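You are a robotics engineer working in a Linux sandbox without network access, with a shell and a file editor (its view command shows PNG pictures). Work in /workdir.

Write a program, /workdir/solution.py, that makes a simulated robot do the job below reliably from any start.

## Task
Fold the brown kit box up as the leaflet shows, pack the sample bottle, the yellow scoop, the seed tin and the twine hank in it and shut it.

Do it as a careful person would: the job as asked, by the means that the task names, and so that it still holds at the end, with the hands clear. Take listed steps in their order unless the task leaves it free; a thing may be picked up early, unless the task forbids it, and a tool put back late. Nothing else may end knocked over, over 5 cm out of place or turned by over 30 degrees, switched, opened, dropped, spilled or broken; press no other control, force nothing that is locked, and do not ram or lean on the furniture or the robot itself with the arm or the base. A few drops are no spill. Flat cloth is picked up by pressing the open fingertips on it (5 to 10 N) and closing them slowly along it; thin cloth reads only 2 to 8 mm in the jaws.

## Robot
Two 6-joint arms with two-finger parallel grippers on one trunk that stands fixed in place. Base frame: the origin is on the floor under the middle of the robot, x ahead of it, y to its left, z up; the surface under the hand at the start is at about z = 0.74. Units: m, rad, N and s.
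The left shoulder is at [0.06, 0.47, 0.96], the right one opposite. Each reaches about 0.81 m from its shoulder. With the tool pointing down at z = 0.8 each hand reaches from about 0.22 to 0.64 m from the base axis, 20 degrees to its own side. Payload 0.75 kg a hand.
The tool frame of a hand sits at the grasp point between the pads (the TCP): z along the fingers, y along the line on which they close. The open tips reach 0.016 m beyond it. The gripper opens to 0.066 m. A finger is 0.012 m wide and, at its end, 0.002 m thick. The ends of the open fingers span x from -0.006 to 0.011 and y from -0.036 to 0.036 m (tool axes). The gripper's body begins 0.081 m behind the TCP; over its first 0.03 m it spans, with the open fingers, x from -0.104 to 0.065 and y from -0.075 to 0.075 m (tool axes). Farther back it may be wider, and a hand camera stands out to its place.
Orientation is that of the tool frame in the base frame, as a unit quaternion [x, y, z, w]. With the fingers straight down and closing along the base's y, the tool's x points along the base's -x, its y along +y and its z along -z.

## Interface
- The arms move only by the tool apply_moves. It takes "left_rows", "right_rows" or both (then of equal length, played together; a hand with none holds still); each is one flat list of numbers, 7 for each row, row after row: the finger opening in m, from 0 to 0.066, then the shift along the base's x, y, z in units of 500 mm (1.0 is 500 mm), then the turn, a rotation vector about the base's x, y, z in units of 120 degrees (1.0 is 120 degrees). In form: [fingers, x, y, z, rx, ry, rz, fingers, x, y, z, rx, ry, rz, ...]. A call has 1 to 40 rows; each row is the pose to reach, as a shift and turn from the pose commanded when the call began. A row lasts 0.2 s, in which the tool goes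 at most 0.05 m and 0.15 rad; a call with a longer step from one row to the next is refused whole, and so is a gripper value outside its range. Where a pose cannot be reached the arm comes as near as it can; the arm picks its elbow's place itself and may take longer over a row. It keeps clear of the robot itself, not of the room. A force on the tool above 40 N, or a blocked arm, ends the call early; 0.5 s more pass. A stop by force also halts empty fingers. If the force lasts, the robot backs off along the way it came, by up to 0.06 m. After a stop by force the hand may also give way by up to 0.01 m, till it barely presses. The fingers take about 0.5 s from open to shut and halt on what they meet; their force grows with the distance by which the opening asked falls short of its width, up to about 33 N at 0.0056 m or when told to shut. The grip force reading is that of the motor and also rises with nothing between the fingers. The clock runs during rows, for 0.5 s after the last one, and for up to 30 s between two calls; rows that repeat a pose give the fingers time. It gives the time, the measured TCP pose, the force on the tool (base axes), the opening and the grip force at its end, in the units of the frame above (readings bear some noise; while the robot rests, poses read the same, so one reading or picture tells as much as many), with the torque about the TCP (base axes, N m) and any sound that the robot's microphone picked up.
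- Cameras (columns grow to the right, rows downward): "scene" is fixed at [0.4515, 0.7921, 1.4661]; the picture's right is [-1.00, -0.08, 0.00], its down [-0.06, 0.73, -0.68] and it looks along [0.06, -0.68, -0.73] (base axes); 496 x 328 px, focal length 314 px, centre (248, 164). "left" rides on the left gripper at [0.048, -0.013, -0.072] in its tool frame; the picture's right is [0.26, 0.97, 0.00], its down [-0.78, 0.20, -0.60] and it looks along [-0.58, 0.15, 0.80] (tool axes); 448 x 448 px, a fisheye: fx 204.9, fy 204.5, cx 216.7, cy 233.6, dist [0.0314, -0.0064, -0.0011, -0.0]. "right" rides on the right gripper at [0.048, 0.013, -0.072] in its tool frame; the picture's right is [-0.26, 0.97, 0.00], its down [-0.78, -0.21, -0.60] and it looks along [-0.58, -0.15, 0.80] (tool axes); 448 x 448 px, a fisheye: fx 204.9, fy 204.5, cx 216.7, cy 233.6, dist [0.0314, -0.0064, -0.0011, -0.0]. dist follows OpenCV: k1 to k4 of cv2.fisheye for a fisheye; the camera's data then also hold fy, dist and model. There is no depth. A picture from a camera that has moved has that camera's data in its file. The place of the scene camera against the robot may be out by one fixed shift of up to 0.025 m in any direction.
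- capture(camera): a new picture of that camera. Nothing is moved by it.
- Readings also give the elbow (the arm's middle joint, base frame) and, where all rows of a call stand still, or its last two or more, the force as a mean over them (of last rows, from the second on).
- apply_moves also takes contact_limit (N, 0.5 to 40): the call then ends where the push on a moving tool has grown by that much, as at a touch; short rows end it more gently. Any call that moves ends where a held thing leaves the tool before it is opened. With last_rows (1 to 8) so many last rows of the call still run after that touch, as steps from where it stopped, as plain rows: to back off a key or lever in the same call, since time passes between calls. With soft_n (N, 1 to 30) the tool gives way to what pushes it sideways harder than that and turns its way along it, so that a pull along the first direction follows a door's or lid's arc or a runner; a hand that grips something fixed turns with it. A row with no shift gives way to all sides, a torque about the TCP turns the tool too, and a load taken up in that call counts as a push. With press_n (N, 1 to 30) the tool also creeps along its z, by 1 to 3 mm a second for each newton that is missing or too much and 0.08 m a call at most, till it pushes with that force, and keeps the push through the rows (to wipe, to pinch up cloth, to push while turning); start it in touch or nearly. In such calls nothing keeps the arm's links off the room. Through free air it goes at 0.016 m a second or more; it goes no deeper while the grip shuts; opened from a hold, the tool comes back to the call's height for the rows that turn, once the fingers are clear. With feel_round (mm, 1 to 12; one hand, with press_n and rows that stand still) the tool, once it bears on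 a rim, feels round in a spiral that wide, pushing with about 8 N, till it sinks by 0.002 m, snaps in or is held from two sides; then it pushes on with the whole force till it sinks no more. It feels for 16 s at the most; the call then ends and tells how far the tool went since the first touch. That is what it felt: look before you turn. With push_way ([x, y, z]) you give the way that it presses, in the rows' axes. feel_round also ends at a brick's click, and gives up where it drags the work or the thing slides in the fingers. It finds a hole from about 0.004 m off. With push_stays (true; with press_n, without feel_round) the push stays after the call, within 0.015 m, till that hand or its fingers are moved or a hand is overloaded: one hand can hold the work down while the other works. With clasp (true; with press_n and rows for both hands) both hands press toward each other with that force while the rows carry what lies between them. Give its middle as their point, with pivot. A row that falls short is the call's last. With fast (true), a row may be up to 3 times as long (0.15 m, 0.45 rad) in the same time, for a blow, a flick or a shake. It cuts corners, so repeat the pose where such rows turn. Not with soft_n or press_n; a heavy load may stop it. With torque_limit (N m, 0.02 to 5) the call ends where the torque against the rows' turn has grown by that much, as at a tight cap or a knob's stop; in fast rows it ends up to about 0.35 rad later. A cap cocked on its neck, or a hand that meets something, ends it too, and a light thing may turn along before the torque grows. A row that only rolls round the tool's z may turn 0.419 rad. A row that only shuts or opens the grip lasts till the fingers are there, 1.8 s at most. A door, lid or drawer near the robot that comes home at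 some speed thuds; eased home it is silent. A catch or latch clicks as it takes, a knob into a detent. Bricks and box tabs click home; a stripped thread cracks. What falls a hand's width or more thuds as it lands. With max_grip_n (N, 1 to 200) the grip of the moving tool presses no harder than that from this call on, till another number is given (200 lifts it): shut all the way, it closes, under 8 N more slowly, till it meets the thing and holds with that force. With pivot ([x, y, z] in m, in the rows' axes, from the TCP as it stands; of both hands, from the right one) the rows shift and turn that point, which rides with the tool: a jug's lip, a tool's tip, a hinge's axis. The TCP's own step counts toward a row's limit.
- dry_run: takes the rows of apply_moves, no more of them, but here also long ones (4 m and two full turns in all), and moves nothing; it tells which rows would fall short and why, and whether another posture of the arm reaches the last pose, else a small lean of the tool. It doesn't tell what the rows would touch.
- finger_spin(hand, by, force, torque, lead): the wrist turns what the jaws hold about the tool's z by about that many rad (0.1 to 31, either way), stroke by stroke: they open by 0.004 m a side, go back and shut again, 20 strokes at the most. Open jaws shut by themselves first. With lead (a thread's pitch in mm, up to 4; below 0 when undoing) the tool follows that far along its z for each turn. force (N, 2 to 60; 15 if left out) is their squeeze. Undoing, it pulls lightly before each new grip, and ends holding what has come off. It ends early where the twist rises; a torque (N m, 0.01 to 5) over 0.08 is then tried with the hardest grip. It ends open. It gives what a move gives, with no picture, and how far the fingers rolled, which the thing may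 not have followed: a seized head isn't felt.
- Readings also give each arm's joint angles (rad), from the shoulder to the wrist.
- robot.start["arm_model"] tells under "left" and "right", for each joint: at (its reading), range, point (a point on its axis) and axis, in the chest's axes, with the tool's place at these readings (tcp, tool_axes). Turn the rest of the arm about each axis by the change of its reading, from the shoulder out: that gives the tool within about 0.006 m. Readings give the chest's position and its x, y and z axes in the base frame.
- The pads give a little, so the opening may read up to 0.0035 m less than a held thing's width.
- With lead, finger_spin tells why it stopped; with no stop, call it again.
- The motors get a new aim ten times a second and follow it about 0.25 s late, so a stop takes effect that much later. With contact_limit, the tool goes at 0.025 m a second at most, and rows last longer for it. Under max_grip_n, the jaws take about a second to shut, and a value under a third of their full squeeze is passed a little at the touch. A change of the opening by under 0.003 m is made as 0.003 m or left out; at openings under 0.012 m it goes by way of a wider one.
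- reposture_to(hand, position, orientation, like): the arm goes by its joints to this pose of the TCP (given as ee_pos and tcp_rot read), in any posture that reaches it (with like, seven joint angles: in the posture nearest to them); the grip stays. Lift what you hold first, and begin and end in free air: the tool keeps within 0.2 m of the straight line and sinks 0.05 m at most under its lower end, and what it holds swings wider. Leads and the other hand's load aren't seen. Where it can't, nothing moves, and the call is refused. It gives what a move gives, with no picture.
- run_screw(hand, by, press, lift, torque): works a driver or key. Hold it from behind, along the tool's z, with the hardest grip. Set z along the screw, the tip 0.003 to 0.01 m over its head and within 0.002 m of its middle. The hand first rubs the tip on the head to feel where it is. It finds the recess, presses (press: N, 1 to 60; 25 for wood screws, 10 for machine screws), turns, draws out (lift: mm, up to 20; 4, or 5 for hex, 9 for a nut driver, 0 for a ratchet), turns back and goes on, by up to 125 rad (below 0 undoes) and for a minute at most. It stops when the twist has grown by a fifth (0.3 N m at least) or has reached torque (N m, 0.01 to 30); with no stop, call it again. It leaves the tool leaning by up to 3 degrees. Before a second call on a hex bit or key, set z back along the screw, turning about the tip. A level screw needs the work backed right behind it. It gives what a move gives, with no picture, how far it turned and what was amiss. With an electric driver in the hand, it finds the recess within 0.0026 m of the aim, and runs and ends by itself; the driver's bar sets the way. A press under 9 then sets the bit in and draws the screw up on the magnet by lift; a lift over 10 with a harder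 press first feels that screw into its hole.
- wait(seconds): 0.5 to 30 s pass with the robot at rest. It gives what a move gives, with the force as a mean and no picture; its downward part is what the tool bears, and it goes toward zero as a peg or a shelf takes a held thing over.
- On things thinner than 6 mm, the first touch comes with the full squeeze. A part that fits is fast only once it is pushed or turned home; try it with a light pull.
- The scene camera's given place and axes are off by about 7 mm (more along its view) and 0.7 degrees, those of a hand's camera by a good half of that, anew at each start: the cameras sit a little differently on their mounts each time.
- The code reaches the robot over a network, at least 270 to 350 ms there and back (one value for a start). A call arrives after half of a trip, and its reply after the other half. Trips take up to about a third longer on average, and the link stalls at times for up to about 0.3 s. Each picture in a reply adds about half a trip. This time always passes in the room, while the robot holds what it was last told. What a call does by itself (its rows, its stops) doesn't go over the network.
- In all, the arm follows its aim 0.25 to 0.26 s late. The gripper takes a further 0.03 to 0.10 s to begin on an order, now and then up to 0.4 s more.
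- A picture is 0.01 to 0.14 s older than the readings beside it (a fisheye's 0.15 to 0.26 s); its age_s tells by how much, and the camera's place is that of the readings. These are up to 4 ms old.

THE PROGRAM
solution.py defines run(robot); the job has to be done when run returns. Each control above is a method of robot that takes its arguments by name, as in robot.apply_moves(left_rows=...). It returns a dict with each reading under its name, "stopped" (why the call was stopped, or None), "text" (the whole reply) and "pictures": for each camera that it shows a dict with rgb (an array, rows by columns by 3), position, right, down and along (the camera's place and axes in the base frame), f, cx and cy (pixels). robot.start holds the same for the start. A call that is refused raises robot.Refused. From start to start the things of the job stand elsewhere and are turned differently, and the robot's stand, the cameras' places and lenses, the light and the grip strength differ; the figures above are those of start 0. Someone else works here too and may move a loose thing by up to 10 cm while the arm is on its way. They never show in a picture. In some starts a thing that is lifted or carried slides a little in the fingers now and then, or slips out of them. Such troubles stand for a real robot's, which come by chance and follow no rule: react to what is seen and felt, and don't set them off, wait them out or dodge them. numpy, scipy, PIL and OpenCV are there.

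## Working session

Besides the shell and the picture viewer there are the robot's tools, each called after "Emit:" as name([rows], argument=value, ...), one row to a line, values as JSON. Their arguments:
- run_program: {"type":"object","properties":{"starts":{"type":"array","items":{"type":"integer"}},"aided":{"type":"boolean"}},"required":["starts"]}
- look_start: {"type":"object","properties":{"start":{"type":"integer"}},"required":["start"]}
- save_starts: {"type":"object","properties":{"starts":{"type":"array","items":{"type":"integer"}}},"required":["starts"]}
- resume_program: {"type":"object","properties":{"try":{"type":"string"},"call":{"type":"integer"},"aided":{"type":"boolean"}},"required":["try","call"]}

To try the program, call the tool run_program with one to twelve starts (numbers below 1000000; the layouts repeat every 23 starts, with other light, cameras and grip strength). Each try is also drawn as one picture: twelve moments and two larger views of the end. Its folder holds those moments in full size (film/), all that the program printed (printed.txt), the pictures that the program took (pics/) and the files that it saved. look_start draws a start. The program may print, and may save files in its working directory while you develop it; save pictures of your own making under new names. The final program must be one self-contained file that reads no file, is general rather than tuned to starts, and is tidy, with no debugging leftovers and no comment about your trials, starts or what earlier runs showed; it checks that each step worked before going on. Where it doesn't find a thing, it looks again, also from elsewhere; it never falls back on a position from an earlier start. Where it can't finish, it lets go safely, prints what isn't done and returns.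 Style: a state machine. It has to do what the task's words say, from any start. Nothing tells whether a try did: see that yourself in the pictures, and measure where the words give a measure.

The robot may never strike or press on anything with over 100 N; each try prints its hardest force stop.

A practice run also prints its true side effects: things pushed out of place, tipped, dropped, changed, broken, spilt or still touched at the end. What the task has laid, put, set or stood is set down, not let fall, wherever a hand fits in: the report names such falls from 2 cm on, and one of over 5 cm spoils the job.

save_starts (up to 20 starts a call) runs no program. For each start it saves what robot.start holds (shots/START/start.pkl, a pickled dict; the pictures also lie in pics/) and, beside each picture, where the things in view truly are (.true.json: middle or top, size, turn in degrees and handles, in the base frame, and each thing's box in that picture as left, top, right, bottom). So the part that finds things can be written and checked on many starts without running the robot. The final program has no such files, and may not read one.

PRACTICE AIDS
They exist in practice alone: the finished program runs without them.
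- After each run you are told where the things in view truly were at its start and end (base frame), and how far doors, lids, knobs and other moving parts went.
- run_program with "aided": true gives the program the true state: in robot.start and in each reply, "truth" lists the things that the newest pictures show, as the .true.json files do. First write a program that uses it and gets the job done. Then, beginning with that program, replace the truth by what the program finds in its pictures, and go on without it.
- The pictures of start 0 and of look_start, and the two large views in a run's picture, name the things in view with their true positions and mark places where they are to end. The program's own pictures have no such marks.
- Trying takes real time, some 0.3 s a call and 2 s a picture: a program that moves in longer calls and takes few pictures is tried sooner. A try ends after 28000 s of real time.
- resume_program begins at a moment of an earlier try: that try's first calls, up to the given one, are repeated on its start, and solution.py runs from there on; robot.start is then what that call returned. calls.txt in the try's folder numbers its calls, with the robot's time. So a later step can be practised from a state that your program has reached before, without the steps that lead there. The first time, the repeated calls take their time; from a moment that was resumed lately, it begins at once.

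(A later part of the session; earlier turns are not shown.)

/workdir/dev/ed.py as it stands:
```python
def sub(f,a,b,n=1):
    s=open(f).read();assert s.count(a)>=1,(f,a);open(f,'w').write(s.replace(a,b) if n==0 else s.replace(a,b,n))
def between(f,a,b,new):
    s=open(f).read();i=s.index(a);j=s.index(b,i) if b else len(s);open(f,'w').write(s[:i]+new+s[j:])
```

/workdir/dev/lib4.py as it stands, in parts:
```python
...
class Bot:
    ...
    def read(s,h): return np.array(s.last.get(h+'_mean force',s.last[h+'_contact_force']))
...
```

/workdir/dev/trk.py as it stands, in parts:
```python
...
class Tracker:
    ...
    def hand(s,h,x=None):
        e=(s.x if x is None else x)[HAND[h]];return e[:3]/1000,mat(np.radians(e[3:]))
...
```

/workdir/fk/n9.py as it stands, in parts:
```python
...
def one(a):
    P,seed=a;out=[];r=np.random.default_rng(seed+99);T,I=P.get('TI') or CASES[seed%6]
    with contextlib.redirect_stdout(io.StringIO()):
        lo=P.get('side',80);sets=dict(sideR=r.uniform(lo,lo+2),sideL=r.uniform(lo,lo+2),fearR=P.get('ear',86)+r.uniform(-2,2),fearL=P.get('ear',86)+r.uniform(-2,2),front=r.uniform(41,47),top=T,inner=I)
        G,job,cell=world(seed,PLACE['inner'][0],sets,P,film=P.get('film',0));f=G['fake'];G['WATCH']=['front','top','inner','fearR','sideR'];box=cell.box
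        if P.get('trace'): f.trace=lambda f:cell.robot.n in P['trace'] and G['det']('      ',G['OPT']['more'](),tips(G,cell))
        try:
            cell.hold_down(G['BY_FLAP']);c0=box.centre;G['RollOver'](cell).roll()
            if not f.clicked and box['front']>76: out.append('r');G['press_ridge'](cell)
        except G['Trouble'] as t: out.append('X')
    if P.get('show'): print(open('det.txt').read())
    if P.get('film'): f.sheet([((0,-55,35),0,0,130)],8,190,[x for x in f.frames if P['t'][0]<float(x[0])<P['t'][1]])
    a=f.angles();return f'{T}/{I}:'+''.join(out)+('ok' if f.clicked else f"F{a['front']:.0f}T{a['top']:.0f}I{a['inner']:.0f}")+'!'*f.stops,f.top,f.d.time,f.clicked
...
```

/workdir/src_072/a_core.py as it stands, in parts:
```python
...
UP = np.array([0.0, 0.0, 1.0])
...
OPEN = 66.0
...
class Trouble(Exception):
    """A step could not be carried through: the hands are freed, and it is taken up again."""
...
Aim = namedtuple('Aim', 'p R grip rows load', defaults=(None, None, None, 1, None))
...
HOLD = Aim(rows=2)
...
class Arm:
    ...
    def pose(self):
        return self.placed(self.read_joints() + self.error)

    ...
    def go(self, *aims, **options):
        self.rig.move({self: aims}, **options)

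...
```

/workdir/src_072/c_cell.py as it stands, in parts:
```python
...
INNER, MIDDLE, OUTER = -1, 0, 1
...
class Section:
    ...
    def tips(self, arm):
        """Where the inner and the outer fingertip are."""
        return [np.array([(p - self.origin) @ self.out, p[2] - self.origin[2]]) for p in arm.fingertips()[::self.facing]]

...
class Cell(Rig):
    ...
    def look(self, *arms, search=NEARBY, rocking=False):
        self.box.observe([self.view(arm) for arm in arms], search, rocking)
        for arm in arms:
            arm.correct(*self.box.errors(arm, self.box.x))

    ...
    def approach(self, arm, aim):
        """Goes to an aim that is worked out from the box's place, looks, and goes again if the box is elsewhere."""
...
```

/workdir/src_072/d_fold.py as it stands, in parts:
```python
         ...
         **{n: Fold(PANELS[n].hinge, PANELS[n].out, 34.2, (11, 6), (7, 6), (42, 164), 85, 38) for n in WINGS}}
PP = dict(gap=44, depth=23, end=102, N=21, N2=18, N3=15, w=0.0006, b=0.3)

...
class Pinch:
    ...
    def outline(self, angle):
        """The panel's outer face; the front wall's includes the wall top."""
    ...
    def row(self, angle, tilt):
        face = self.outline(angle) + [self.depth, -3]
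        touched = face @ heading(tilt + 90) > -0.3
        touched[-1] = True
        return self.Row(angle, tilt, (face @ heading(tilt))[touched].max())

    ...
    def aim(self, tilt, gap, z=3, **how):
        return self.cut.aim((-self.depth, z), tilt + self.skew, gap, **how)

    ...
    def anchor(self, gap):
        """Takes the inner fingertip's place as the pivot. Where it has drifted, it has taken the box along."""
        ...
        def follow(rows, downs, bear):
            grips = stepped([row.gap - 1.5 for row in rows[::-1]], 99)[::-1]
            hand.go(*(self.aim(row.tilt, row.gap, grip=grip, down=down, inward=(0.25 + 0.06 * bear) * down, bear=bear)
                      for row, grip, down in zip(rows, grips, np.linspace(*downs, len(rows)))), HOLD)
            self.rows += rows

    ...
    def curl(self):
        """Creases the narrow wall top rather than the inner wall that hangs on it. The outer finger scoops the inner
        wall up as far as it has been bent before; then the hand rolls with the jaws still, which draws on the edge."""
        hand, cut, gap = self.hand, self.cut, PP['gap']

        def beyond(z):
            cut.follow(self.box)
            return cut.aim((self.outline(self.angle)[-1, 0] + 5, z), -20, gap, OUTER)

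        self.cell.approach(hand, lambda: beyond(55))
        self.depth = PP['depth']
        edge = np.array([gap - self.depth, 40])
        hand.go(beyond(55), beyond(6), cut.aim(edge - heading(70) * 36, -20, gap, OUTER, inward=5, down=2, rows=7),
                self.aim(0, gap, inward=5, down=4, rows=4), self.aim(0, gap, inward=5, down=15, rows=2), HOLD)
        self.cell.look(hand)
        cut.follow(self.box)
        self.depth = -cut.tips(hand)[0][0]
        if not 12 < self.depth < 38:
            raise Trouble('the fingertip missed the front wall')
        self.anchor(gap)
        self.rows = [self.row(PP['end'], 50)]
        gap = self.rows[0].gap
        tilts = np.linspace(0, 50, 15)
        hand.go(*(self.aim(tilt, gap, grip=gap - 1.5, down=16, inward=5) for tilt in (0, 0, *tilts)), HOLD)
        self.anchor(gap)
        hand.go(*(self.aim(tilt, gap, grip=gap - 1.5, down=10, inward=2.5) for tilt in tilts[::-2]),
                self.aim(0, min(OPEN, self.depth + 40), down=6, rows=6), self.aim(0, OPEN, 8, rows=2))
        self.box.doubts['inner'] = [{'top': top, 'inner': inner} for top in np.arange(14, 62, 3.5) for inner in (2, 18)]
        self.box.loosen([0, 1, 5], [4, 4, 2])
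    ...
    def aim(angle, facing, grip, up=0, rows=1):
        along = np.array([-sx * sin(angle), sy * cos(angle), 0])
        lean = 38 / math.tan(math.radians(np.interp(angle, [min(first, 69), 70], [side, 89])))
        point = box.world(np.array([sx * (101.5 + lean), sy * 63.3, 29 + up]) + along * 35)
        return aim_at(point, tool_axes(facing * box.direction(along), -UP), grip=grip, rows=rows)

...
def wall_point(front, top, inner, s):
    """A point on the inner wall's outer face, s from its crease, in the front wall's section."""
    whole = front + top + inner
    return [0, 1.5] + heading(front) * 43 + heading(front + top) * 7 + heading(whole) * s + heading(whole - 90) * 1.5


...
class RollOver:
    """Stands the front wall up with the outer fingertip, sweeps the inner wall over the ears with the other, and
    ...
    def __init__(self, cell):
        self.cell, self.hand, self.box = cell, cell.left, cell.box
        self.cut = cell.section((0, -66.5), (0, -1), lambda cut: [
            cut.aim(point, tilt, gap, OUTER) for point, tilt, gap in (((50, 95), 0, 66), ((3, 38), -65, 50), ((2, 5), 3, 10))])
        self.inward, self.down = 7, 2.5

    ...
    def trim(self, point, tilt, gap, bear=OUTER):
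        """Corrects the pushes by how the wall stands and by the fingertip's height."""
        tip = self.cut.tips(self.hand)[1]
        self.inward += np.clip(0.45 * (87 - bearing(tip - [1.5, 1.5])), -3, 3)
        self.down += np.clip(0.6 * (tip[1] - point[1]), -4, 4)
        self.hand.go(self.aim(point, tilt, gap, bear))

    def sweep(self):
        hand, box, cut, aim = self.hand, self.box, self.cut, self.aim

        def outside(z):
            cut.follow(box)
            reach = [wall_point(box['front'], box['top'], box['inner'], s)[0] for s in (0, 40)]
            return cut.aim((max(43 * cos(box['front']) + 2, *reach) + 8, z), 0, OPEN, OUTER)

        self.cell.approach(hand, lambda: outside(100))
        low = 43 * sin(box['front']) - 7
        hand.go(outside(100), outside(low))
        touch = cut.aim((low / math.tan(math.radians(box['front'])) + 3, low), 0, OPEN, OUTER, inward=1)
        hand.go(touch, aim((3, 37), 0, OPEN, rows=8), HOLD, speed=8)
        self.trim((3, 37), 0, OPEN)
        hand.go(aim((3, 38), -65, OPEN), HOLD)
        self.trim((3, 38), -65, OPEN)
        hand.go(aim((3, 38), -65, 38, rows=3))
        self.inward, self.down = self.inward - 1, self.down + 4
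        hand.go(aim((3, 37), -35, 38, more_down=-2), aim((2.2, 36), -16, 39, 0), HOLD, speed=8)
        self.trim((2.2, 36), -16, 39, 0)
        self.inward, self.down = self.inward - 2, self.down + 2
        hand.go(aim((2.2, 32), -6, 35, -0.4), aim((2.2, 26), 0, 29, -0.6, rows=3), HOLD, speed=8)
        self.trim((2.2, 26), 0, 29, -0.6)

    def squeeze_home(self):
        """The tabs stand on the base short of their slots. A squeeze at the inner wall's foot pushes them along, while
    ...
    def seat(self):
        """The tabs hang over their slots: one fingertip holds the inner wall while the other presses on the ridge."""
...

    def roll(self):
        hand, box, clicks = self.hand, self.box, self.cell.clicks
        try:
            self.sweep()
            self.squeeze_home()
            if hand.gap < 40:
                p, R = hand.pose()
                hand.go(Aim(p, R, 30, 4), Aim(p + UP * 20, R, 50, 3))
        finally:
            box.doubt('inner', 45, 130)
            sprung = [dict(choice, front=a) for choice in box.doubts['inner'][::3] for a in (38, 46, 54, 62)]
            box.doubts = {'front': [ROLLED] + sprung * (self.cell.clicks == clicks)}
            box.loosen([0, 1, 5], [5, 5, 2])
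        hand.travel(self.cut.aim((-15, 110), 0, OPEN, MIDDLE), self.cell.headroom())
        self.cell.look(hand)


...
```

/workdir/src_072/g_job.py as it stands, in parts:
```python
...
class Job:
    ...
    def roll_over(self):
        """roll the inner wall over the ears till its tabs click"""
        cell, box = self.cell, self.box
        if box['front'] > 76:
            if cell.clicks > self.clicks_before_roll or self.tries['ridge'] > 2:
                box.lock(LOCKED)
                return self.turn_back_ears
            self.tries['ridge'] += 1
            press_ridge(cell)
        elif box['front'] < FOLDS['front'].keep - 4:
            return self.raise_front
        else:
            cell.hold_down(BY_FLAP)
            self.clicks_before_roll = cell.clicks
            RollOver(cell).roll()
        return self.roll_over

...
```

```bash
cd /workdir && for s in 23 24 25 28; do echo == $s; grep -E " (curl|sweep|squeeze_home|press_ridge) " runs/072_start$s/det.txt | grep -v '#' | cut -c1-110; done; cat fk/n6.py
```

```text
== 23
   c161 curl l 3,-116,67 3,-157,52 e5 F15/1 g44.4/44/0 
   c163 curl l -1,-85,2.4 -1,-130,2.4 e2 F18/13 g44.8/44/1 F3 T45 I14
   c165 curl l -3,-85,-0.0 -3,-111,31 e3 F18/16 g40.3/42/0 F-0 T95 I12
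   c166 curl l -6,-87,7 -5,-150,7 e3 F8/-7 g63.3/66/0 T49 I3
   c186 sweep l 0,-42,100 0,-107,100 e0 F7/6 g65.8/66/0 
   c188 sweep l -0,-44,24 -0,-109,24 e2 F6/5 g65.8/66/0 
   c189 sweep l -0,-1,35 -0,-67,35 e3 F5/-1 g66.1/66/1 F91 rfe90 lfe92
   c191 sweep l -0,-39,100 -1,-68,41 e4 F12/4 g66.1/66/1 F76 L5 rfe88 lfe88
   c193 sweep l 1,-53,71 1,-69,37 e2 F15/7 g37.8/38/0 F84 T52 L2
   c194 sweep l 1,-33,42 1,-69,32 e5 F6/1 g37.8/39/1 F91 T87 I9 rfe90 ls89 lfe92
   c196 sweep l 1,-40,25 0,-69,25 e1 F9/5 g29.4/29/0 T97 I37 lfe91
   c198 squeeze_home l 1,-41,4.5 1,-70,8 e2 F5/3 g29.7/30/2 I54
   c199 squeeze_home l 1,-61,9 1,-69,9 e3 F9/-2 g8.0/0/33 T69 I111 L-1 flap2
   c200 squeeze_home l 1,-60,8 1,-69,9 e2 F4/3 g8.8/0/33 T75 I106 flap-0
   c204 press_ridge l -32,-63,84 33,-63,84 e1 F4/4 g65.5/66/0 
   c206 press_ridge l -31,-63,47 34,-63,47 e1 F15/14 g64.8/66/0 T81 I98
   c207 press_ridge l -32,-63,90 33,-63,90 e1 F8/-8 g65.5/66/0 
== 24
   c139 curl l 0,-115,68 1,-156,52 e4 F14/3 g43.8/44/0 
   c141 curl l -1,-84,2.5 -1,-128,2.4 e3 F17/14 g44.4/44/2 F3 T27 I36
   c143 curl l -3,-85,2.5 -2,-111,33 e2 F15/14 g40.3/42/0 F0 T74
   c144 curl l -3,-87,8 -4,-153,9 e2 F10/-8 g65.8/66/0 T37 I19
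   c164 sweep l -0,-40,101 -0,-105,102 e2 F7/5 g65.5/66/0 
   c166 sweep l -1,-40,26 -0,-106,26 e2 F7/4 g65.5/66/0 
   c167 sweep l -1,-0,35 -1,-66,35 e4 F3/-1 g66.1/66/2 F91 rfe93 lfe90
   c169 sweep l -1,-40,102 -1,-68,42 e5 F5/2 g65.8/66/0 F73 L5 rfe87 lfe88
   c171 sweep l 2,-52,71 2,-68,36 e3 F17/7 g38.0/38/0 F84 L1
   c172 sweep l 1,-31,42 1,-67,32 e5 F10/3 g38.0/39/0 F91 T70 I31 rs86 rfe97 lfe90
   c174 sweep l 1,-40,25 2,-69,25 e2 F4/4 g29.0/29/1 F87 T90 I48 rs89 rfe89
   c176 squeeze_home l 1,-42,5 1,-71,9 e1 F7/3 g29.3/30/2 T97 I60
   c177 squeeze_home l 1,-59,10 1,-67,10 e2 F9/-1 g8.1/0/31 F90 T69 I111 L-1 flap2
   c178 squeeze_home l 1,-59,7 1,-68,7 e3 F6/2 g8.7/0/33 T75 I105 flap0
   c182 press_ridge l -32,-64,84 34,-64,84 e2 F7/3 g65.8/66/0 
   c184 press_ridge l -31,-63,47 35,-63,47 e2 F13/11 g65.8/66/0 T81 I98
   c185 press_ridge l -33,-63,88 33,-63,88 e2 F9/-9 g65.8/66/0 
== 25
   c137 curl l 2,-116,71 2,-158,56 e2 F8/4 g44.2/44/0 
   c139 curl l -1,-84,2.5 -1,-128,2.3 e3 F17/15 g44.6/44/2 F5 T20 I42
   c141 curl l -1,-85,1.8 -1,-111,32 e2 F18/17 g40.0/42/0 F-0 T63 I50
   c142 curl l -3,-88,7 -2,-152,7 e2 F9/-6 g63.7/66/0 T31 I26
   c162 sweep l -3,-45,100 -3,-110,101 e3 F5/5 g65.1/66/0 
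   c164 sweep l 3,-42,23 3,-108,23 e4 F6/6 g65.1/66/0 
   c165 sweep l 2,-1,35 2,-67,35 e4 F6/-2 g65.9/66/3 F91 rfe90 lfe90
   c167 sweep l 1,-38,101 0,-66,41 e5 F4/3 g65.4/66/1 F75 L5 rfe88 lfe88
   c169 sweep l 1,-52,71 1,-68,36 e3 F14/7 g38.1/38/0 F85 L1
   c170 sweep l 2,-32,42 3,-69,31 e5 F10/2 g38.1/39/0 F91 T60 I42 rfe90 lfe90
   c172 sweep l 2,-41,25 2,-70,25 e3 F7/3 g28.8/29/0 F88 T90 I47
   c174 squeeze_home l 3,-42,5 3,-71,9 e3 F4/3 g29.3/30/2 T97 I57 ls90
   c175 squeeze_home l 3,-60,9 3,-68,9 e4 F5/-2 g8.2/0/30 F90 T69 I111 L-1 flap2
   c176 squeeze_home l 3,-60,7 3,-69,8 e3 F3/2 g8.6/0/31 T75 I106 flap0
   c180 press_ridge l -32,-62,84 34,-62,84 e1 F6/6 g65.9/66/0 T77
   c182 press_ridge l -30,-62,47 36,-62,47 e3 F11/10 g65.8/66/0 T81 I98
   c183 press_ridge l -32,-63,90 33,-63,90 e1 F10/-10 g65.9/66/0 
== 28
   c143 curl l 2,-116,70 2,-157,55 e2 F10/4 g43.7/44/0 
   c145 curl l -0,-76,3.0 -0,-121,2.4 e10 F21/21 g45.2/44/5 F8 T50 I14
   c147 curl l 2,-75,1.3 2,-105,37 e4 F19/17 g46.6/48/0 F0 T95 I12
   c148 curl l 0,-77,5 1,-143,6 e2 F13/-9 g65.9/66/0 T50 I4
   c168 sweep l -1,-41,101 -1,-106,101 e2 F6/5 g65.2/66/0 
   c170 sweep l -1,-43,23 -1,-108,23 e1 F6/5 g65.2/66/0 
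   c171 sweep l 0,-1,34 0,-67,33 e4 F7/-3 g65.9/66/2 F90 T49 rfe92 lfe93
   c173 sweep l -1,-40,103 -2,-68,44 e6 F4/2 g65.3/66/0 F73 L5 rfe87 lfe87
   c175 sweep l 1,-53,72 2,-69,37 e2 F14/7 g38.5/38/0 F84 T52 L2 lfe89
   c176 sweep l 2,-31,41 2,-68,30 e7 F6/1 g38.9/39/1 F91 T89 I11 rs89 rfe95 ls90 lfe96
   c178 sweep l 2,-40,24 2,-68,24 e2 F7/5 g27.7/29/1 T98 I38 rs91 rfe92 lfe92
   c180 squeeze_home l 1,-40,4.7 1,-71,9 e2 F8/2 g31.3/30/1 I54 rfe90 lfe90
   c181 squeeze_home l 1,-60,10 1,-68,10 e2 F7/-1 g8.1/0/32 T70 I110 L-1 flap3
   c182 squeeze_home l 1,-60,6 1,-69,7 e3 F10/1 g8.8/0/33 T76 I104 flap-0
   c186 press_ridge l -33,-64,84 33,-63,84 e1 F6/5 g65.5/66/0 
   c188 press_ridge l -30,-63,48 35,-63,48 e2 F13/13 g65.2/66/0 T81 I98
   c189 press_ridge l -33,-63,90 33,-63,90 e0 F9/-9 g65.5/66/0 
# folds from flat till kept, under random conditions; prints sets after each fold_up, stops, time
import sys,io,contextlib;sys.path.insert(0,'/workdir/fk')
from new import *
from multiprocessing import Pool
BEFORE={'inner':dict(side=84,fear=86),'front':dict(side=88,fear=86,inner=0,top=47),'flap':dict(side=88,fear=88,bear=85,wing=88,front=90,top=90,inner=90)}
PLACE={'right side':[((.48,.25),72),((.48,.30),115)],'right wing':[((.60,.22),72),((.58,.36),115)],'inner':[((.442,.343),155)],'front':[((.442,.343),155)],'flap':[((.38,.205),-16)]}
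def world(seed,place,sets,P,click=False,**kw):
    r=np.random.default_rng(seed);c,yaw=place
    W=dict(M=r.uniform(1.1,1.7),mut=r.uniform(.6,.75),mu=r.uniform(.55,.7),k=dict(top=r.uniform(.96,1.1)),shown=r.uniform(.9,1.15));W.update(kw)
    G=make(f'p{os.getpid()}',c=c,yaw=yaw,sets=sets,click=click,**W);F=G['FOLDS']
    for n in F: F[n]=F[n]._replace(**{k:v for k,v in P.items() if k in F[n]._fields and n==P.get('name',n)})
    G.get('PP',{}).update(P)
    job=G['Job'](G['Tap'](G['fake']));cell=job.cell;G['CELL'].append(cell);cell.look(cell.left);L=cell.left
    L.unsure=False;L.command=G['fake'].A['left']['cmd'][0]*1000,G['fake'].A['left']['cmd'][1]
    q=L.inverse(np.array([470,400,760.]),G['DOWNWARD']);e=np.radians(r.normal(size=6)*[0,.2,.3,1.2,1,.7])*P.get('err',1)
    L.correct(e,L.forward(q)[0]-L.forward(q+e)[0]+r.normal(size=3)*[1,1,1.5]*P.get('err',1),np.eye(3))
    cell.bring=lambda *a:0;cell.board=G['Place'](450-250j,0,750)
    return G,job,cell
def tips(G,cell):
    f=G['fake'];b=f.d.body('left');R=b.xmat.reshape(3,3);B=f.d.body('base');g=f.d.qpos[f.A['left']['f']];Rb=B.xmat.reshape(3,3)
    return ' '.join(','.join(f'{x:.1f}' for x in Rb.T@(b.xpos+R@[.0047,k*g,.016]-B.xpos)*1000+[0,0,1.5]) for k in(-1,1))+' F'+','.join(f'{x:.0f}' for x in Rb.T@f.true('left')[:3])+' R'+','.join(f'{x:.0f}' for x in Rb.T@f.wrench('left')[:3])
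def one(a):
    P,name,seed=a;out=[]
    with contextlib.redirect_stdout(io.StringIO()):
        G,job,cell=world(seed,PLACE[name][seed%len(PLACE[name])],BEFORE.get(name,{}),P,name=='flap')
        G['WATCH']={'right side':['sideR'],'right wing':['wingR'],'flap':['flap']}.get(name,['front','top','inner'])
        if P.get('trace'): G['fake'].trace=lambda f:G['job'].cell.robot.n in P['trace'] and G['det']('      ',G['OPT']['more'](),tips(G,cell));G['job']=job
        for k in range(3):
            try:
                if name in BEFORE: cell.hold_down(G['BY_RIDGE' if name=='flap' else 'BY_FLAP'])
                p=G['Pinch'](cell,name)
                if P.get('first'):
                    p.hover(p.fold.far);p.land(p.fold.far);ok=p.bite();p.lift();p.lower();cell.look(cell.left);out.append(f"{p.angle:.0f}"+'?'*(not ok));break
                p.fold_up()
            except G['Trouble'] as t: 
                out.append('X')
                if P.get('first'): break
                job.recover(t)
            a=G['bend'](cell.box,name);out.append(f"{a:.0f}"+(f"(T{cell.box['top']:.0f})" if name in('inner','front') else ''))
            if a>=G['FOLDS'][name].keep: break
    if P.get('show'): print(open('det.txt').read())
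    return '>'.join(out)+'!'*G['fake'].stops,G['fake'].top,G['fake'].d.time
def study(sets,name,seeds=range(6)):
    with Pool(2) as pool:
        for P in sets:
            r=pool.map(one,[(P,name,s) for s in seeds],1)
            print(name,' '.join(x[0] for x in r),f'F{np.mean([x[1] for x in r]):.0f} t{np.mean([x[2] for x in r]):.0f}',P,flush=True)
if __name__=='__main__': exec(sys.argv[1])
```

```bash
cd /workdir && cat dev/ed.py && python - <<'E'
import sys;sys.path.insert(0,'dev')
from ed import *
f='src/d_fold.py'
s=open(f).read()
a=s.index("        def outside(z):\n            cut.follow(box)\n            reach")
b=s.index("        self.trim((2.2, 36), -16, 39, 0)")
s=s[:a]+'''        def outside(clear, up):
            cut.follow(box)
            return cut.aim(wall_point(box['front'], box['top'], box['inner'], 24) + [clear, up], -35, 38)

        self.cell.approach(hand, lambda: outside(12, 45))
        first, last = complex(*wall_point(box['front'], box['top'], box['inner'], 24)), PP['last']
        arc = [(first * (last / first) ** part, part) for part in np.linspace(0, 1, 8)[:-1]]
        hand.go(outside(12, 45), outside(12, 0))
        hand.go(*(cut.aim((p.real, p.imag), -35, 38, inward=1 + PP['ai'] * part, down=PP['ad'] * part) for p, part in arc),
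                aim((3, 37), -35, 38, PP['bear'], more_down=-2), HOLD, speed=8)
        hand.go(aim((2.2, 36), -16, 39, 0), HOLD, speed=8)
'''+s[b:]
s=s.replace("self.inward, self.down = 7, 2.5","self.inward, self.down = PP['ri'], PP['rd']")
s=s.replace("PP = dict(","PP = dict(last=-28 + 59j, ai=4.5, ad=4, bear=0, ri=6, rd=6.5, ")
s=s.replace("(((50, 95), 0, 66), ((3, 38), -65, 50), ((2, 5), 3, 10))","(((75, 85), -35, 38), ((3, 38), -35, 38), ((2, 5), 8, 10))")
open(f,'w').write(s)
E
cd fk && time python n9.py "study([dict(side=88),dict(side=83)],range(12))"
```

```text
def sub(f,a,b,n=1):
    s=open(f).read();assert s.count(a)>=1,(f,a);open(f,'w').write(s.replace(a,b) if n==0 else s.replace(a,b,n))
def between(f,a,b,new):
    s=open(f).read();i=s.index(a);j=s.index(b,i) if b else len(s);open(f,'w').write(s[:i]+new+s[j:])
6 [1]0/50:F47T0I71 [3]6/50:F48T23I78 [5]3/56:F48T22I78 [7]0/50:F48T22I77 [8]23/25:rok [9]6/50:F46T7I66 [11]3/56:F48T24I76 F31 t39 {'side': 88}
4 [1]0/50:F47T2I71 [2]23/25:F48T28I67 [3]6/50:F47T24I72 [4]38/6:rok [5]3/56:F48T23I72 [7]0/50:F47T7I70 [8]23/25:F48T25I70 [9]6/50:F47T7I65 [11]3/56:F47T25I73 F31 t39 {'side': 83}
real	0m43.092s
user	1m18.641s
sys	0m0.303s
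```

```bash
cd /workdir/fk && python n9.py "print(one((dict(side=88,show=1,film=.7,t=(14,37)),3)))" | cut -c1-170 | tail -22
```

```text
   c4 hold_down r -204,596,194 -176,536,194 e0 F3/-1 g66.0/66/0 f44 t6 i50 s88 f87 
   c6 hold_down r -16,247,45 14,247,45 e2 F4/3 g30.0/30/0 f45 t6 i50 s88 f87 
 # hold_down 442,343,155 t0 
   c8 hold_down r -16,247,6 14,247,6 e1 F30/25 g30.0/30/0 f45 t6 i50 s88 f87 
hold_down  c1 t1+11 
   c9 sweep l 2,-110,105 2,-141,83 e2 F11/2 g38.0/38/0 f45 t6 i50 s88 f87 
 # sweep 442,343,155 t0 flap-Rf1:10 flap-Rf-1:11
   c11 sweep l -0,-111,61 -0,-142,39 e1 F5/3 g38.0/38/0 f45 t6 i50 s88 f87 
   c12 sweep l -1,-35,59 -1,-66,37 e3 F16/-2 g37.9/38/0 f90 t14 i69 s88 f90 inner-Lf-1:4 
   c13 sweep l -0,-28,45 -0,-64,34 e4 F14/1 g38.1/39/0 f90 t19 i85 s88 f90 front-Lf1:1 inner-Lf-1:5 
   c14 trim l -0,-28,45 -0,-64,34 e4 F13/0 g38.1/39/0 f90 t19 i85 s88 f90 inner-Lf-1:5 
   c15 sweep l -0,-39,27 -0,-69,27 e1 F10/6 g29.7/29/2 f87 t26 i110 s88 f90 front-Lf1:2 inner-Lf-1:6 
   c16 trim l -0,-39,27 -0,-69,27 e1 F10/6 g29.7/29/2 f87 t26 i110 s88 f90 front-Lf1:2 inner-Lf-1:6 
   c17 squeeze_home l -1,-43,8 -1,-76,13 e4 F12/11 g32.7/30/12 f86 t21 i117 s89 f89 front-Lf1:9 top-Lf1:5 inner-Lf-1:11 
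   c18 squeeze_home l 4,-61,5 4,-69,4.8 e7 F3/2 g7.8/0/26 f90 t45 i135 s89 f90 front-Lf1:27 top-fearR:22 top-fearL:23 inner-fearR:30 inner-fearL:31 inner-Lf-1:13 
   c19 squeeze_home l 4,-64,6 4,-72,7 e5 F12/1 g8.6/0/28 f91 t51 i129 s89 f90 front-fearR:27 front-fearL:23 front-Lf1:30 top-fearR:4 top-fearL:4 inner-fearR:26 inner-fear
   c20 roll l 4,-45,24 4,-94,29 e1 F8/-8 g50.1/50/0 f55 t23 i78 s89 f89 
   c21 roll l -1,-19,111 -1,-85,111 e1 F8/-8 g66.0/66/0 f48 t23 i78 s89 f89 
 # roll 440,347,156 t0 F=48 T=23 I=78 lfe=89 flap-Rf1:10 flap-Rf-1:10
roll  c8 t12+23 F=48 T=23 I=78 lfe=89 

('6/50:F48T23I78', np.float64(29.421109679313115), 35.699999999997665, False)
```

View /workdir/v/f.png

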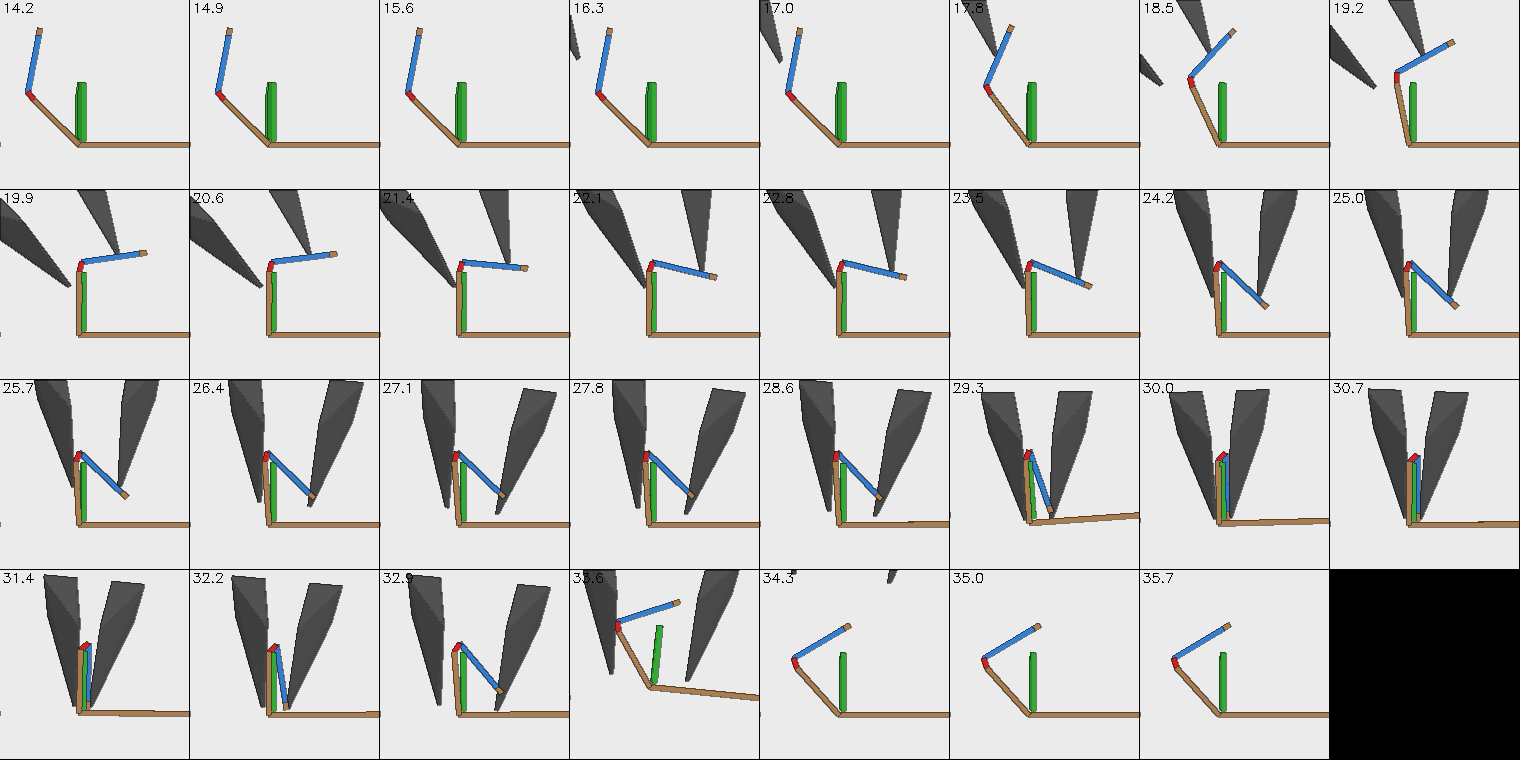

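```bash
cd /workdir && python - <<'E'
import sys;sys.path.insert(0,'dev')
from ed import *
f='src/d_fold.py'
sub(f,'''    def roll(self):
        hand, box, clicks = self.hand, self.box, self.cell.clicks
        try:
            self.sweep()
            self.squeeze_home()
            if hand.gap < 40:
                p, R = hand.pose()
                hand.go(Aim(p, R, 30, 4), Aim(p + UP * 20, R, 50, 3))
''','''    def roll(self, sprang_back):
        hand, box, clicks = self.hand, self.box, self.cell.clicks
        try:
            self.sweep()
            self.squeeze_home()
            if sprang_back and self.cell.clicks == clicks and 5 < hand.gap < 13:
                self.seat()
            else:
                p, R = hand.pose()
                hand.go(Aim(p, R, 30, 4), Aim(p + UP * 6 + self.cut.out * 6, R, OPEN, 4))
''')
between(f,"        hand, cut, gap = self.hand, self.cut, PP['gap']","        self.anchor(gap)\n        self.rows = [self.row(PP",'''        hand, cut, gap = self.hand, self.cut, 44

        def beyond(z):
            cut.follow(self.box)
            return cut.aim((self.outline(self.angle)[-1, 0] + 5, z), -20, gap, OUTER)

        self.cell.approach(hand, lambda: beyond(55))
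        way = [beyond(55), beyond(6), cut.aim((9, 6), -20, gap, OUTER, inward=5, down=2, rows=7)]
        for inward in (4.5, 3, 1.5):
            hand.go(*way, cut.aim((-23, 3), 0, gap, inward=inward, down=4, rows=4),
                    cut.aim((-23, 3), 0, gap, inward=inward, down=15, rows=2), HOLD)
            self.cell.look(hand)
            cut.follow(self.box)
            self.depth = -cut.tips(hand)[0][0]
            if self.depth < 27.5:
                break
            way = [cut.aim((-23, 5), 0, gap, inward=2, rows=2), cut.aim((-19, 6), 0, gap, rows=2)]
        if not 12 < self.depth < 38:
            raise Trouble('the fingertip missed the front wall')
''')
sub(f,"self.row(PP['end'], 50)","self.row(102, 50)")
f='src/g_job.py'
sub(f,"            RollOver(cell).roll()\n","            self.tries['roll'] += 1\n            RollOver(cell).roll(self.tries['roll'] > 1)\n")
f='fk/n9.py'
sub(f,"G['RollOver'](cell).roll()\n","G['RollOver'](cell).roll(P.get('seat',0))\n            if not f.clicked and box['front']<76: out.append('2');G['RollOver'](cell).roll(1)\n")
E
cd fk && time python n9.py "study([dict(side=88),dict(side=88,seat=1)],range(12))"
```

```text
6 [1]0/50:2F48T0I71 [3]6/50:2F48T24I80!! [5]3/56:2F48T24I79!! [7]0/50:2XF48T25I79!! [8]23/25:rok [9]6/50:2F47T7I67 [11]3/56:2F46T24I75 F35 t57 {'side': 88}
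5 [1]0/50:2F48T0I71 [3]6/50:2XF66T23I100!!! [5]3/56:XF46T22I78!! [7]0/50:XF47T23I78!!! [8]23/25:XF89T67I109!!! [9]6/50:2F47T7I67 [11]3/56:2F46T24I75 F38 t55 {'side': 88, 'seat': 1}
real	1m11.026s
user	2m7.896s
sys	0m0.206s
```

```bash
cd /workdir/fk && python n9.py "print(one((dict(side=88,show=1,seat=1,film=.6,t=(31,45)),8)))" | cut -c1-200 | tail -16;  python n9.py "print(one((dict(side=88,show=1,seat=1),9)))" | cut -c1-200 | sed -n 9,20p
```

```text
   c18 squeeze_home l 0,-60,7 0,-68,7 e4 F14/2 g8.1/0/27 f89 t74 i107 s90 f90 front-fearR:1 front-fearL:1 front-Lf1:24 inner-fearR:16 inner-fearL:16 inner-Lf-1:30 
   c19 squeeze_home l 1,-61,8 1,-71,9 e2 F19/4 g9.2/0/30 f91 t74 i107 s90 f90 base-Lf-1:22 front-fearR:16 front-fearL:15 front-Lf1:35 inner-fearR:12 inner-fearL:11 inner-Lf-1:27 
   c20 seat l -0,-60,7 0,-126,7 e2 F19/3 g66.0/66/0 f89 t77 i104 s90 f90 base-Lf-1:2 inner-fearR:4 inner-fearL:4 inner-Lf-1:7 
   c21 seat l -3,-57,11 38,-67,61 e4 F23/7 g65.8/66/0 f89 t67 i110 s89 f90 strip-tab1:9 strip-tab-1:9 top-fearL:6 inner-fearR:6 inner-fearL:7 inner-Lf-1:7 
   c22 seat l -4,-56,12 38,-64,61 e5 F24/7 g65.7/66/0 f89 t67 i110 s89 f90 strip-tab1:9 strip-tab-1:9 top-fearL:4 inner-fearR:6 inner-fearL:6 inner-Lf-1:9 
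   c23 seat l -7,-57,11 44,-65,52 e6 F23/9 g66.0/66/0 f89 t67 i109 s89 f90 strip-tab1:14 strip-tab-1:14 top-fearL:2 top-Lf1:18 inner-fearR:8 inner-fearL:8 inner-Lf-1:7 
   c24 seat l -7,-57,11 44,-65,52 e7 F31/22 g66.0/66/0 f89 t68 i109 s89 f90 strip-tab1:20 strip-tab-1:20 top-fearL:2 top-Lf1:30 inner-fearR:9 inner-fearL:9 inner-Lf-1:9 
  ! stopped in row 3: the force on the tool passed its limit
  ! stopped in row 4: the force on the tool passed its limit
   c26 press_again r -16,245,6 14,245,6 e0 F8/-7 g30.0/30/0 f89 t67 i109 s89 f90 strip-tab1:10 strip-tab-1:10 top-fearL:1 top-Lf1:2 inner-fearR:6 inner-fearL:6
   c26 seat l -7,-57,12 44,-65,52 e0 F17/-7 g66.0/66/0 f89 t67 i109 s89 f90 strip-tab1:10 strip-tab-1:10 top-fearL:1 top-Lf1:2 inner-fearR:6 inner-fearL:6
  ! stopped in row 8: the force on the tool passed its limit
   c27 seat l -4,-34,11 41,-41,59 e0 F15/-8 g66.0/66/0 f89 t67 i109 s89 f90 strip-tab1:8 strip-tab-1:8 inner-fearR:5 inner-fearL:5
roll  c8 t12+36 TROUBLE in row 8: the force on the tool passed its limit

('23/25:XF89T67I109!!!', np.float64(49.636253406509205), 48.300000000013064, False)
 # sweep 442,343,155 t0 flap-Rf1:10 flap-Rf-1:11
   c11 sweep l -0,-114,60 -0,-145,38 e1 F6/4 g38.0/38/0 f42 t6 i50 s89 f86 
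   c12 sweep l -1,-41,61 -1,-72,39 e3 F20/-0 g38.7/38/2 f86 t12 i69 s89 f89 front-Lf1:5 inner-Lf-1:4 
   c13 sweep l -2,-33,49 -2,-70,38 e3 F19/3 g38.4/39/1 f90 t18 i83 s89 f90 front-fearR:2 front-fearL:2 front-Lf1:4 inner-Lf-1:7 
   c14 trim l -2,-33,49 -2,-70,38 e3 F19/4 g38.4/39/1 f90 t18 i83 s89 f90 front-fearR:2 front-fearL:2 front-Lf1:4 inner-Lf-1:7 
   c15 sweep l -3,-39,30 -3,-69,30 e5 F15/12 g30.3/29/4 f90 t22 i113 s89 f90 front-Lf1:5 inner-Lf-1:9 
   c16 trim l -3,-39,30 -3,-69,30 e5 F17/15 g30.3/29/4 f90 t22 i113 s89 f90 front-Lf1:5 inner-Lf-1:9 
   c17 squeeze_home l -2,-40,7 -3,-71,12 e3 F16/14 g31.9/30/10 f90 t19 i117 s89 f90 front-Lf1:7 top-Lf1:3 inner-Lf-1:8 
   c18 squeeze_home l -0,-42,7 -1,-69,6 e7 F15/3 g27.0/0/30 f86 t15 i126 s89 f89 base-Lf-1:10 front-fearR:7 front-fearL:7 front-Lf1:22 top-Lf1:6 inner-fearR:14 inner-fearL:13 inner-Lf-1:28 
   c19 squeeze_home l 1,-43,7 0,-69,6 e8 F16/3 g26.8/0/30 f86 t15 i126 s89 f90 base-Lf-1:9 front-fearR:1 front-fearL:1 front-Lf1:23 top-Lf1:6 inner-fearR:14 inner-fearL:14 inner-Lf-1:29 
   c20 squeeze_home l 1,-43,7 1,-70,6 e8 F17/4 g26.8/0/30 f86 t15 i126 s90 f90 base-Lf-1:12 front-fearR:1 front-fearL:1 front-Lf1:21 top-Lf1:5 inner-fearR:17 inner-fearL:17 inner-Lf-1:31 
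   c21 squeeze_home l 2,-43,7 1,-70,6 e8 F16/4 g26.9/0/30 f86 t15 i126 s90 f90 base-Lf-1:13 front-fearR:1 front-fearL:1 front-Lf1:21 top-Lf1:5 inner-fearR:17 inner-fearL:17 inner-Lf-1:31 
```

```bash
cd /workdir && ls dev fk | tr '\n' ' '; for f in dev/s_res*.py dev/s_goods.py; do echo "## $f"; cat $f; done; cat dev/smoke.py; cat dev/rp.py; cat dev/replay.py; cat dev/show.py; sed -n 186,194p runs/072_start27/calls.txt | cut -c1-100
```

```text
dev: bites.py e1.py e2.py e3.py e4.py e5.py e6.py e7.py e8.py e9.py ed.py exp.py f1.py f2.py f3.py f4.py f5.py fake.py fing.py fit1.py fit2.py fit3.py fit4.py g1.py g2.py g3.py g4.py g5.py g6.py g7.py g8.py g9.py gd0.py gd1.py gd2.py gd3.py gd4.py gd5.py glance.txt h1.py h2.py h3.py h4.py h5.py he.py he2.py id1.py id2.py id3.py lay.py lib0.py lib1.py lib2.py lib3.py lib4.py lid1.py par.sh pc.py q2.py replay.py replay_old.py resid.py rp.py s_goods.py s_id.py s_mix.py show.py smoke.py st1.py t1.py trk.py vis0.py x1.py x2.py  fk: a.txt b.txt base.py det.txt det0.8.txt det1.0.txt det1.2.txt det1.35.txt f.sh g.sh m1.py n1.py n2.py n3.py n4.py n5.py n6.py n7.py n8.py n9.py new.py out.txt ro.py ro2.py t1.py t10.py t11.py t12.py t13.py t14.py t15.py t2.py t3.py t4.py t5.py t6.py t7.py t8.py t9.py w0 w1 w2 w5 w6 w7 wi wp14054 wp14055 wp14150 wp14151 wp14183 wp14184 wp14235 wp14236 wp14258 wp14259 wp14472 wp14473 wp14504 wp14505 wp14683 wp14684 wp14715 wp14716 wp14747 wp14748 wp14783 wp14784 wp14812 wp14813 wp15651 wp15672 wp15682 wp15683 wp15743 wp15749 wp15772 wp15782 wp15783 wp15838 wp15839 wp15879 wp15880 wp2965 wp2966 wp2976 wp2977 wp2987 wp2988 wp2998 wp2999 wp3009 wp3010 wp3040 wp3052 wp3064 wp3271 wp3283 wp3311 wp3336 wp3365 wp3366 wp3485 wp3486 wp3498 wp3499 wp3527 wp3528 wp3556 wp3557 wp3584 wp3611 wp3624 wp3649 wp3650 wp3662 wp3663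 wp3675 wp3676 wp3704 wp3705 wp3733 wp3734 wp3784 wp3797 wp3822 wp3823 wp4006 wp4007 wp4019 wp4020 wp4032 wp4033 wp4045 wp4046 wp4058 wp4059 wp4090 wp4091 wp4140 wp4168 wp4169 wp4406 wp4407 wp4465 wp4578 wp4579 wp4646 wp4653 wp4749 wp4750 wp4762 wp4763 wp4791 wp4798 wp4843 wp4844 wp4864 wp4886 wp4894 wp5018 wp5042 wp5043 wp5122 wp5129 wp5136 wp5163 wp5164 wp5209 wp5230 wp5237 wp5262 wp5290 wp5300 wp5301 wp5349 wp5356 wp5363 wp5390 wp5391 wp5425 wp5447 wp5476 wp5477 wp5495 wp5496 wp5524 wp5556 wp5557 wp5864 wp5865 wp6371 wp6372 wp6414 wp6444 wp6445 wp6487 wp6494 wx ## dev/s_res*.py
## dev/s_goods.py
def setup(job):
    OPT['cap']=420
    def raise_sides():
        """x"""
        c=job.cell;to=430+340j-spin(job.box.yaw)*50j
        if abs(job.box.centre-to)>25: c.drag(to)
        return job.pack
    job.raise_sides=raise_sides
# runs solution.py on a robot that never moves, to catch plain errors in the picture code
import pickle,os,json,glob,sys
st=pickle.load(open('/workdir/shots/4/start.pkl','rb'));st['truth']=json.load(open('/workdir/shots/4/pics/000_scene.true.json'))['things']
class R:
    start=st;n=0
    class Refused(Exception): pass
    def capture(s,camera): return dict(text='',pictures={camera:st['pictures'][camera]},truth=st['truth'])
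    def __getattr__(s,k):
        def f(**a): R.n+=1;return dict(st,clock=R.n*float(sys.argv[1]),stopped=None,text='clock')
        return f
os.chdir('/tmp');G={'__name__':'s'};exec(compile(open('/workdir/solution.py').read(),'solution.py','exec'),G);G['run'](R());print(open('det.txt').read()[-2500:])
# replay helpers for logs of the src/ program
import pickle,glob,sys,os,numpy as np
G={'__name__':'rp'}
for f in sorted(glob.glob('/workdir/src/[a-g]_*.py')): exec(compile(open(f).read(),f,'exec'),G)
globals().update({k:v for k,v in G.items() if not k.startswith('__')})
np.set_printoptions(precision=1,suppress=True,linewidth=200)
TR={'front':'front wall','top':'wall top','inner':'inner wall','back':'back wall','lid':'lid','flap':'lid flap',**{n:n.replace('wing','lid wing') for n in PANELS if ' ' in n}}
def short(k): return ''.join(w[0] for w in k.split()) if ' ' in k else {'front':'F','top':'T','inner':'I','back':'B','lid':'L'}.get(k,k)
class R0: pass
def load(run):
    L=pickle.load(open(f'/workdir/runs/{run}/log.pkl','rb'));T={};last=None
    for rec in L:
        if rec['pic']['rgb'].ndim<3: rec['pic']['rgb']=np.ascontiguousarray(cv2.imdecode(rec['pic']['rgb'],1)[...,::-1])
        now={t['name'].replace('brown kit box ',''):t for t in rec['truth'] or []};T.update(now);rec['T']=dict(T);rec['fresh']=set(now)
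        b=now.get('brown kit box');rec['box']=None
        if b: rec['box']=(b['centre'][0]*1000,b['centre'][1]*1000,b['yaw'],b.get('tilt',0))
        elif 'inside top' in now:
            t=now['inside top'];y=np.radians(t['yaw']);rec['box']=(t['centre'][0]*1000+1.5*np.sin(y),t['centre'][1]*1000-1.5*np.cos(y),t['yaw'],t.get('tilt',0))
        rec['box']=last=rec['box'] or last
        rec['ang']={k:T[w]['now'] for k,w in TR.items() if w in T}
    return L
def view_of(rec):
    rig=R0();rig.reply=rec['last'];arm=Arm(rig,rec['cam']);v=View(arm,rec['pic']);v.lever=v.lever+rec['mount'];return v
def true_x(rec,x):
    x=x.copy();x[:2]=rec['box'][:2];x[2:5]=TABLE,0,0;x[5]+=wrap(rec['box'][2]-x[5])
    for k,a in rec['ang'].items(): x[6+NUMBER[k]]=a
    return x
def draw(v,box,x,scale=2,colour=(0,255,0),im=None):
    if im is None: im=cv2.resize(v.rgb[...,::-1],None,fx=scale,fy=scale,interpolation=cv2.INTER_CUBIC)
    rows,px,n,kind=box.edges(v,x)
    for p,k in zip(px,kind): cv2.circle(im,tuple(np.int32((p+0.5)*scale)),1,colour,-1)
    return im
# replays a log through the present tracker; the box's place is loosened as given
from rp import *
import time
def replay(run,show=0):
    L=load(run);b=Box();arms={};errs=[];prev=None
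    for i,rec in enumerate(L):
        if 'x' not in rec: continue
        v=view_of(rec);arms.setdefault(rec['cam'],v.arm).rig.reply=rec['last'];v.arm=arms[rec['cam']]
        if prev is not None:
            d=rec['x0'][[0,1,5]]-prev['x'][[0,1,5]]
            if abs(d).max()>1 and rec['box']: b.moved(complex(*rec['box'][:2])+4,b.yaw+d[2],6)
            elif rec['tag'] in('leave','lift','fold_up','roll','survey'):
                mv=complex(*rec['box'][:2])-complex(*prev['box'][:2]) if rec['box'] and prev['box'] else 0
                b.moved(b.centre+mv*0.7,b.yaw,5)
        b.doubts=dict(rec['doubts']);x,P=b.x.copy(),b.P.copy();msg=''
        try: b.observe([v],rec['search'],rec['rocking'])
        except Lost: msg='LOST'
        if rec['rocking']: b.x[b.CREASES.stop:],b.P=x[b.CREASES.stop:],P;b.loosen([0,1,5],[3,3,1])
        prev=rec
        if rec['box']:
            d=b.centre-complex(*rec['box'][:2]);bad={short(k):round(b[k]-a) for k,a in rec['ang'].items() if abs(b[k]-a)>6 and TR[k] in rec['fresh'] and k not in('top','inner')}
            if not rec['rocking']: errs.append([abs(d),max([0]+[abs(b[k]-rec['ang'][k]) for k in SIDES if TR[k] in rec['fresh']])])
            if show and (bad or msg or i%10==0): print(i,rec['tag'],msg,f'{d.real:.0f},{d.imag:.0f}',bad,b.x[b.ARMS['left'][:6]] if i%10==0 else '')
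    print(run,len(errs),np.percentile(errs,[50,90,100],axis=0).T.tolist().__repr__()[:0],np.percentile(errs,[50,90,100],axis=0).T.ravel(),b.x[b.ARMS['left'][:6]])
if __name__=='__main__':
    for run in sys.argv[1:]: replay(run,int(os.environ.get('V',0)))
# show.py run:i ... : pictures with the tracker's state (red) and the truth (green)
from rp import *
ims=[];C={}
for a in sys.argv[1:]:
    run,i=a.split(':');L=C.setdefault(run,None) or load(run);C[run]=L;rec=L[int(i)];v=view_of(rec);b=Box();x=rec['x']
    im=draw(v,b,x,1.5,(0,0,255));xt=x.copy()
    for k,t in rec['ang'].items(): xt[6+NUMBER[k]]=t
    im=draw(v,b,xt,1.5,(0,255,0),im);cv2.putText(im,a[4:]+' '+rec['tag'],(5,20),0,0.6,(255,255,255),2);ims.append(im[40:560,60:620])
while len(ims)%2: ims.append(ims[0]*0)
cv2.imwrite('/workdir/v/a.png',np.vstack([np.hstack(ims[i:i+2]) for i in range(0,len(ims),2)]))
186 410.8 s capture
187 415.3 s apply_moves
188 417.7 s apply_moves
189 421.9 s apply_moves
190 424.5 s apply_moves
191 424.9 s capture
192 428.0 s apply_moves
193 428.4 s capture
194 430.5 s apply_movescat: 'dev/s_res*.py': No such file or directory
```

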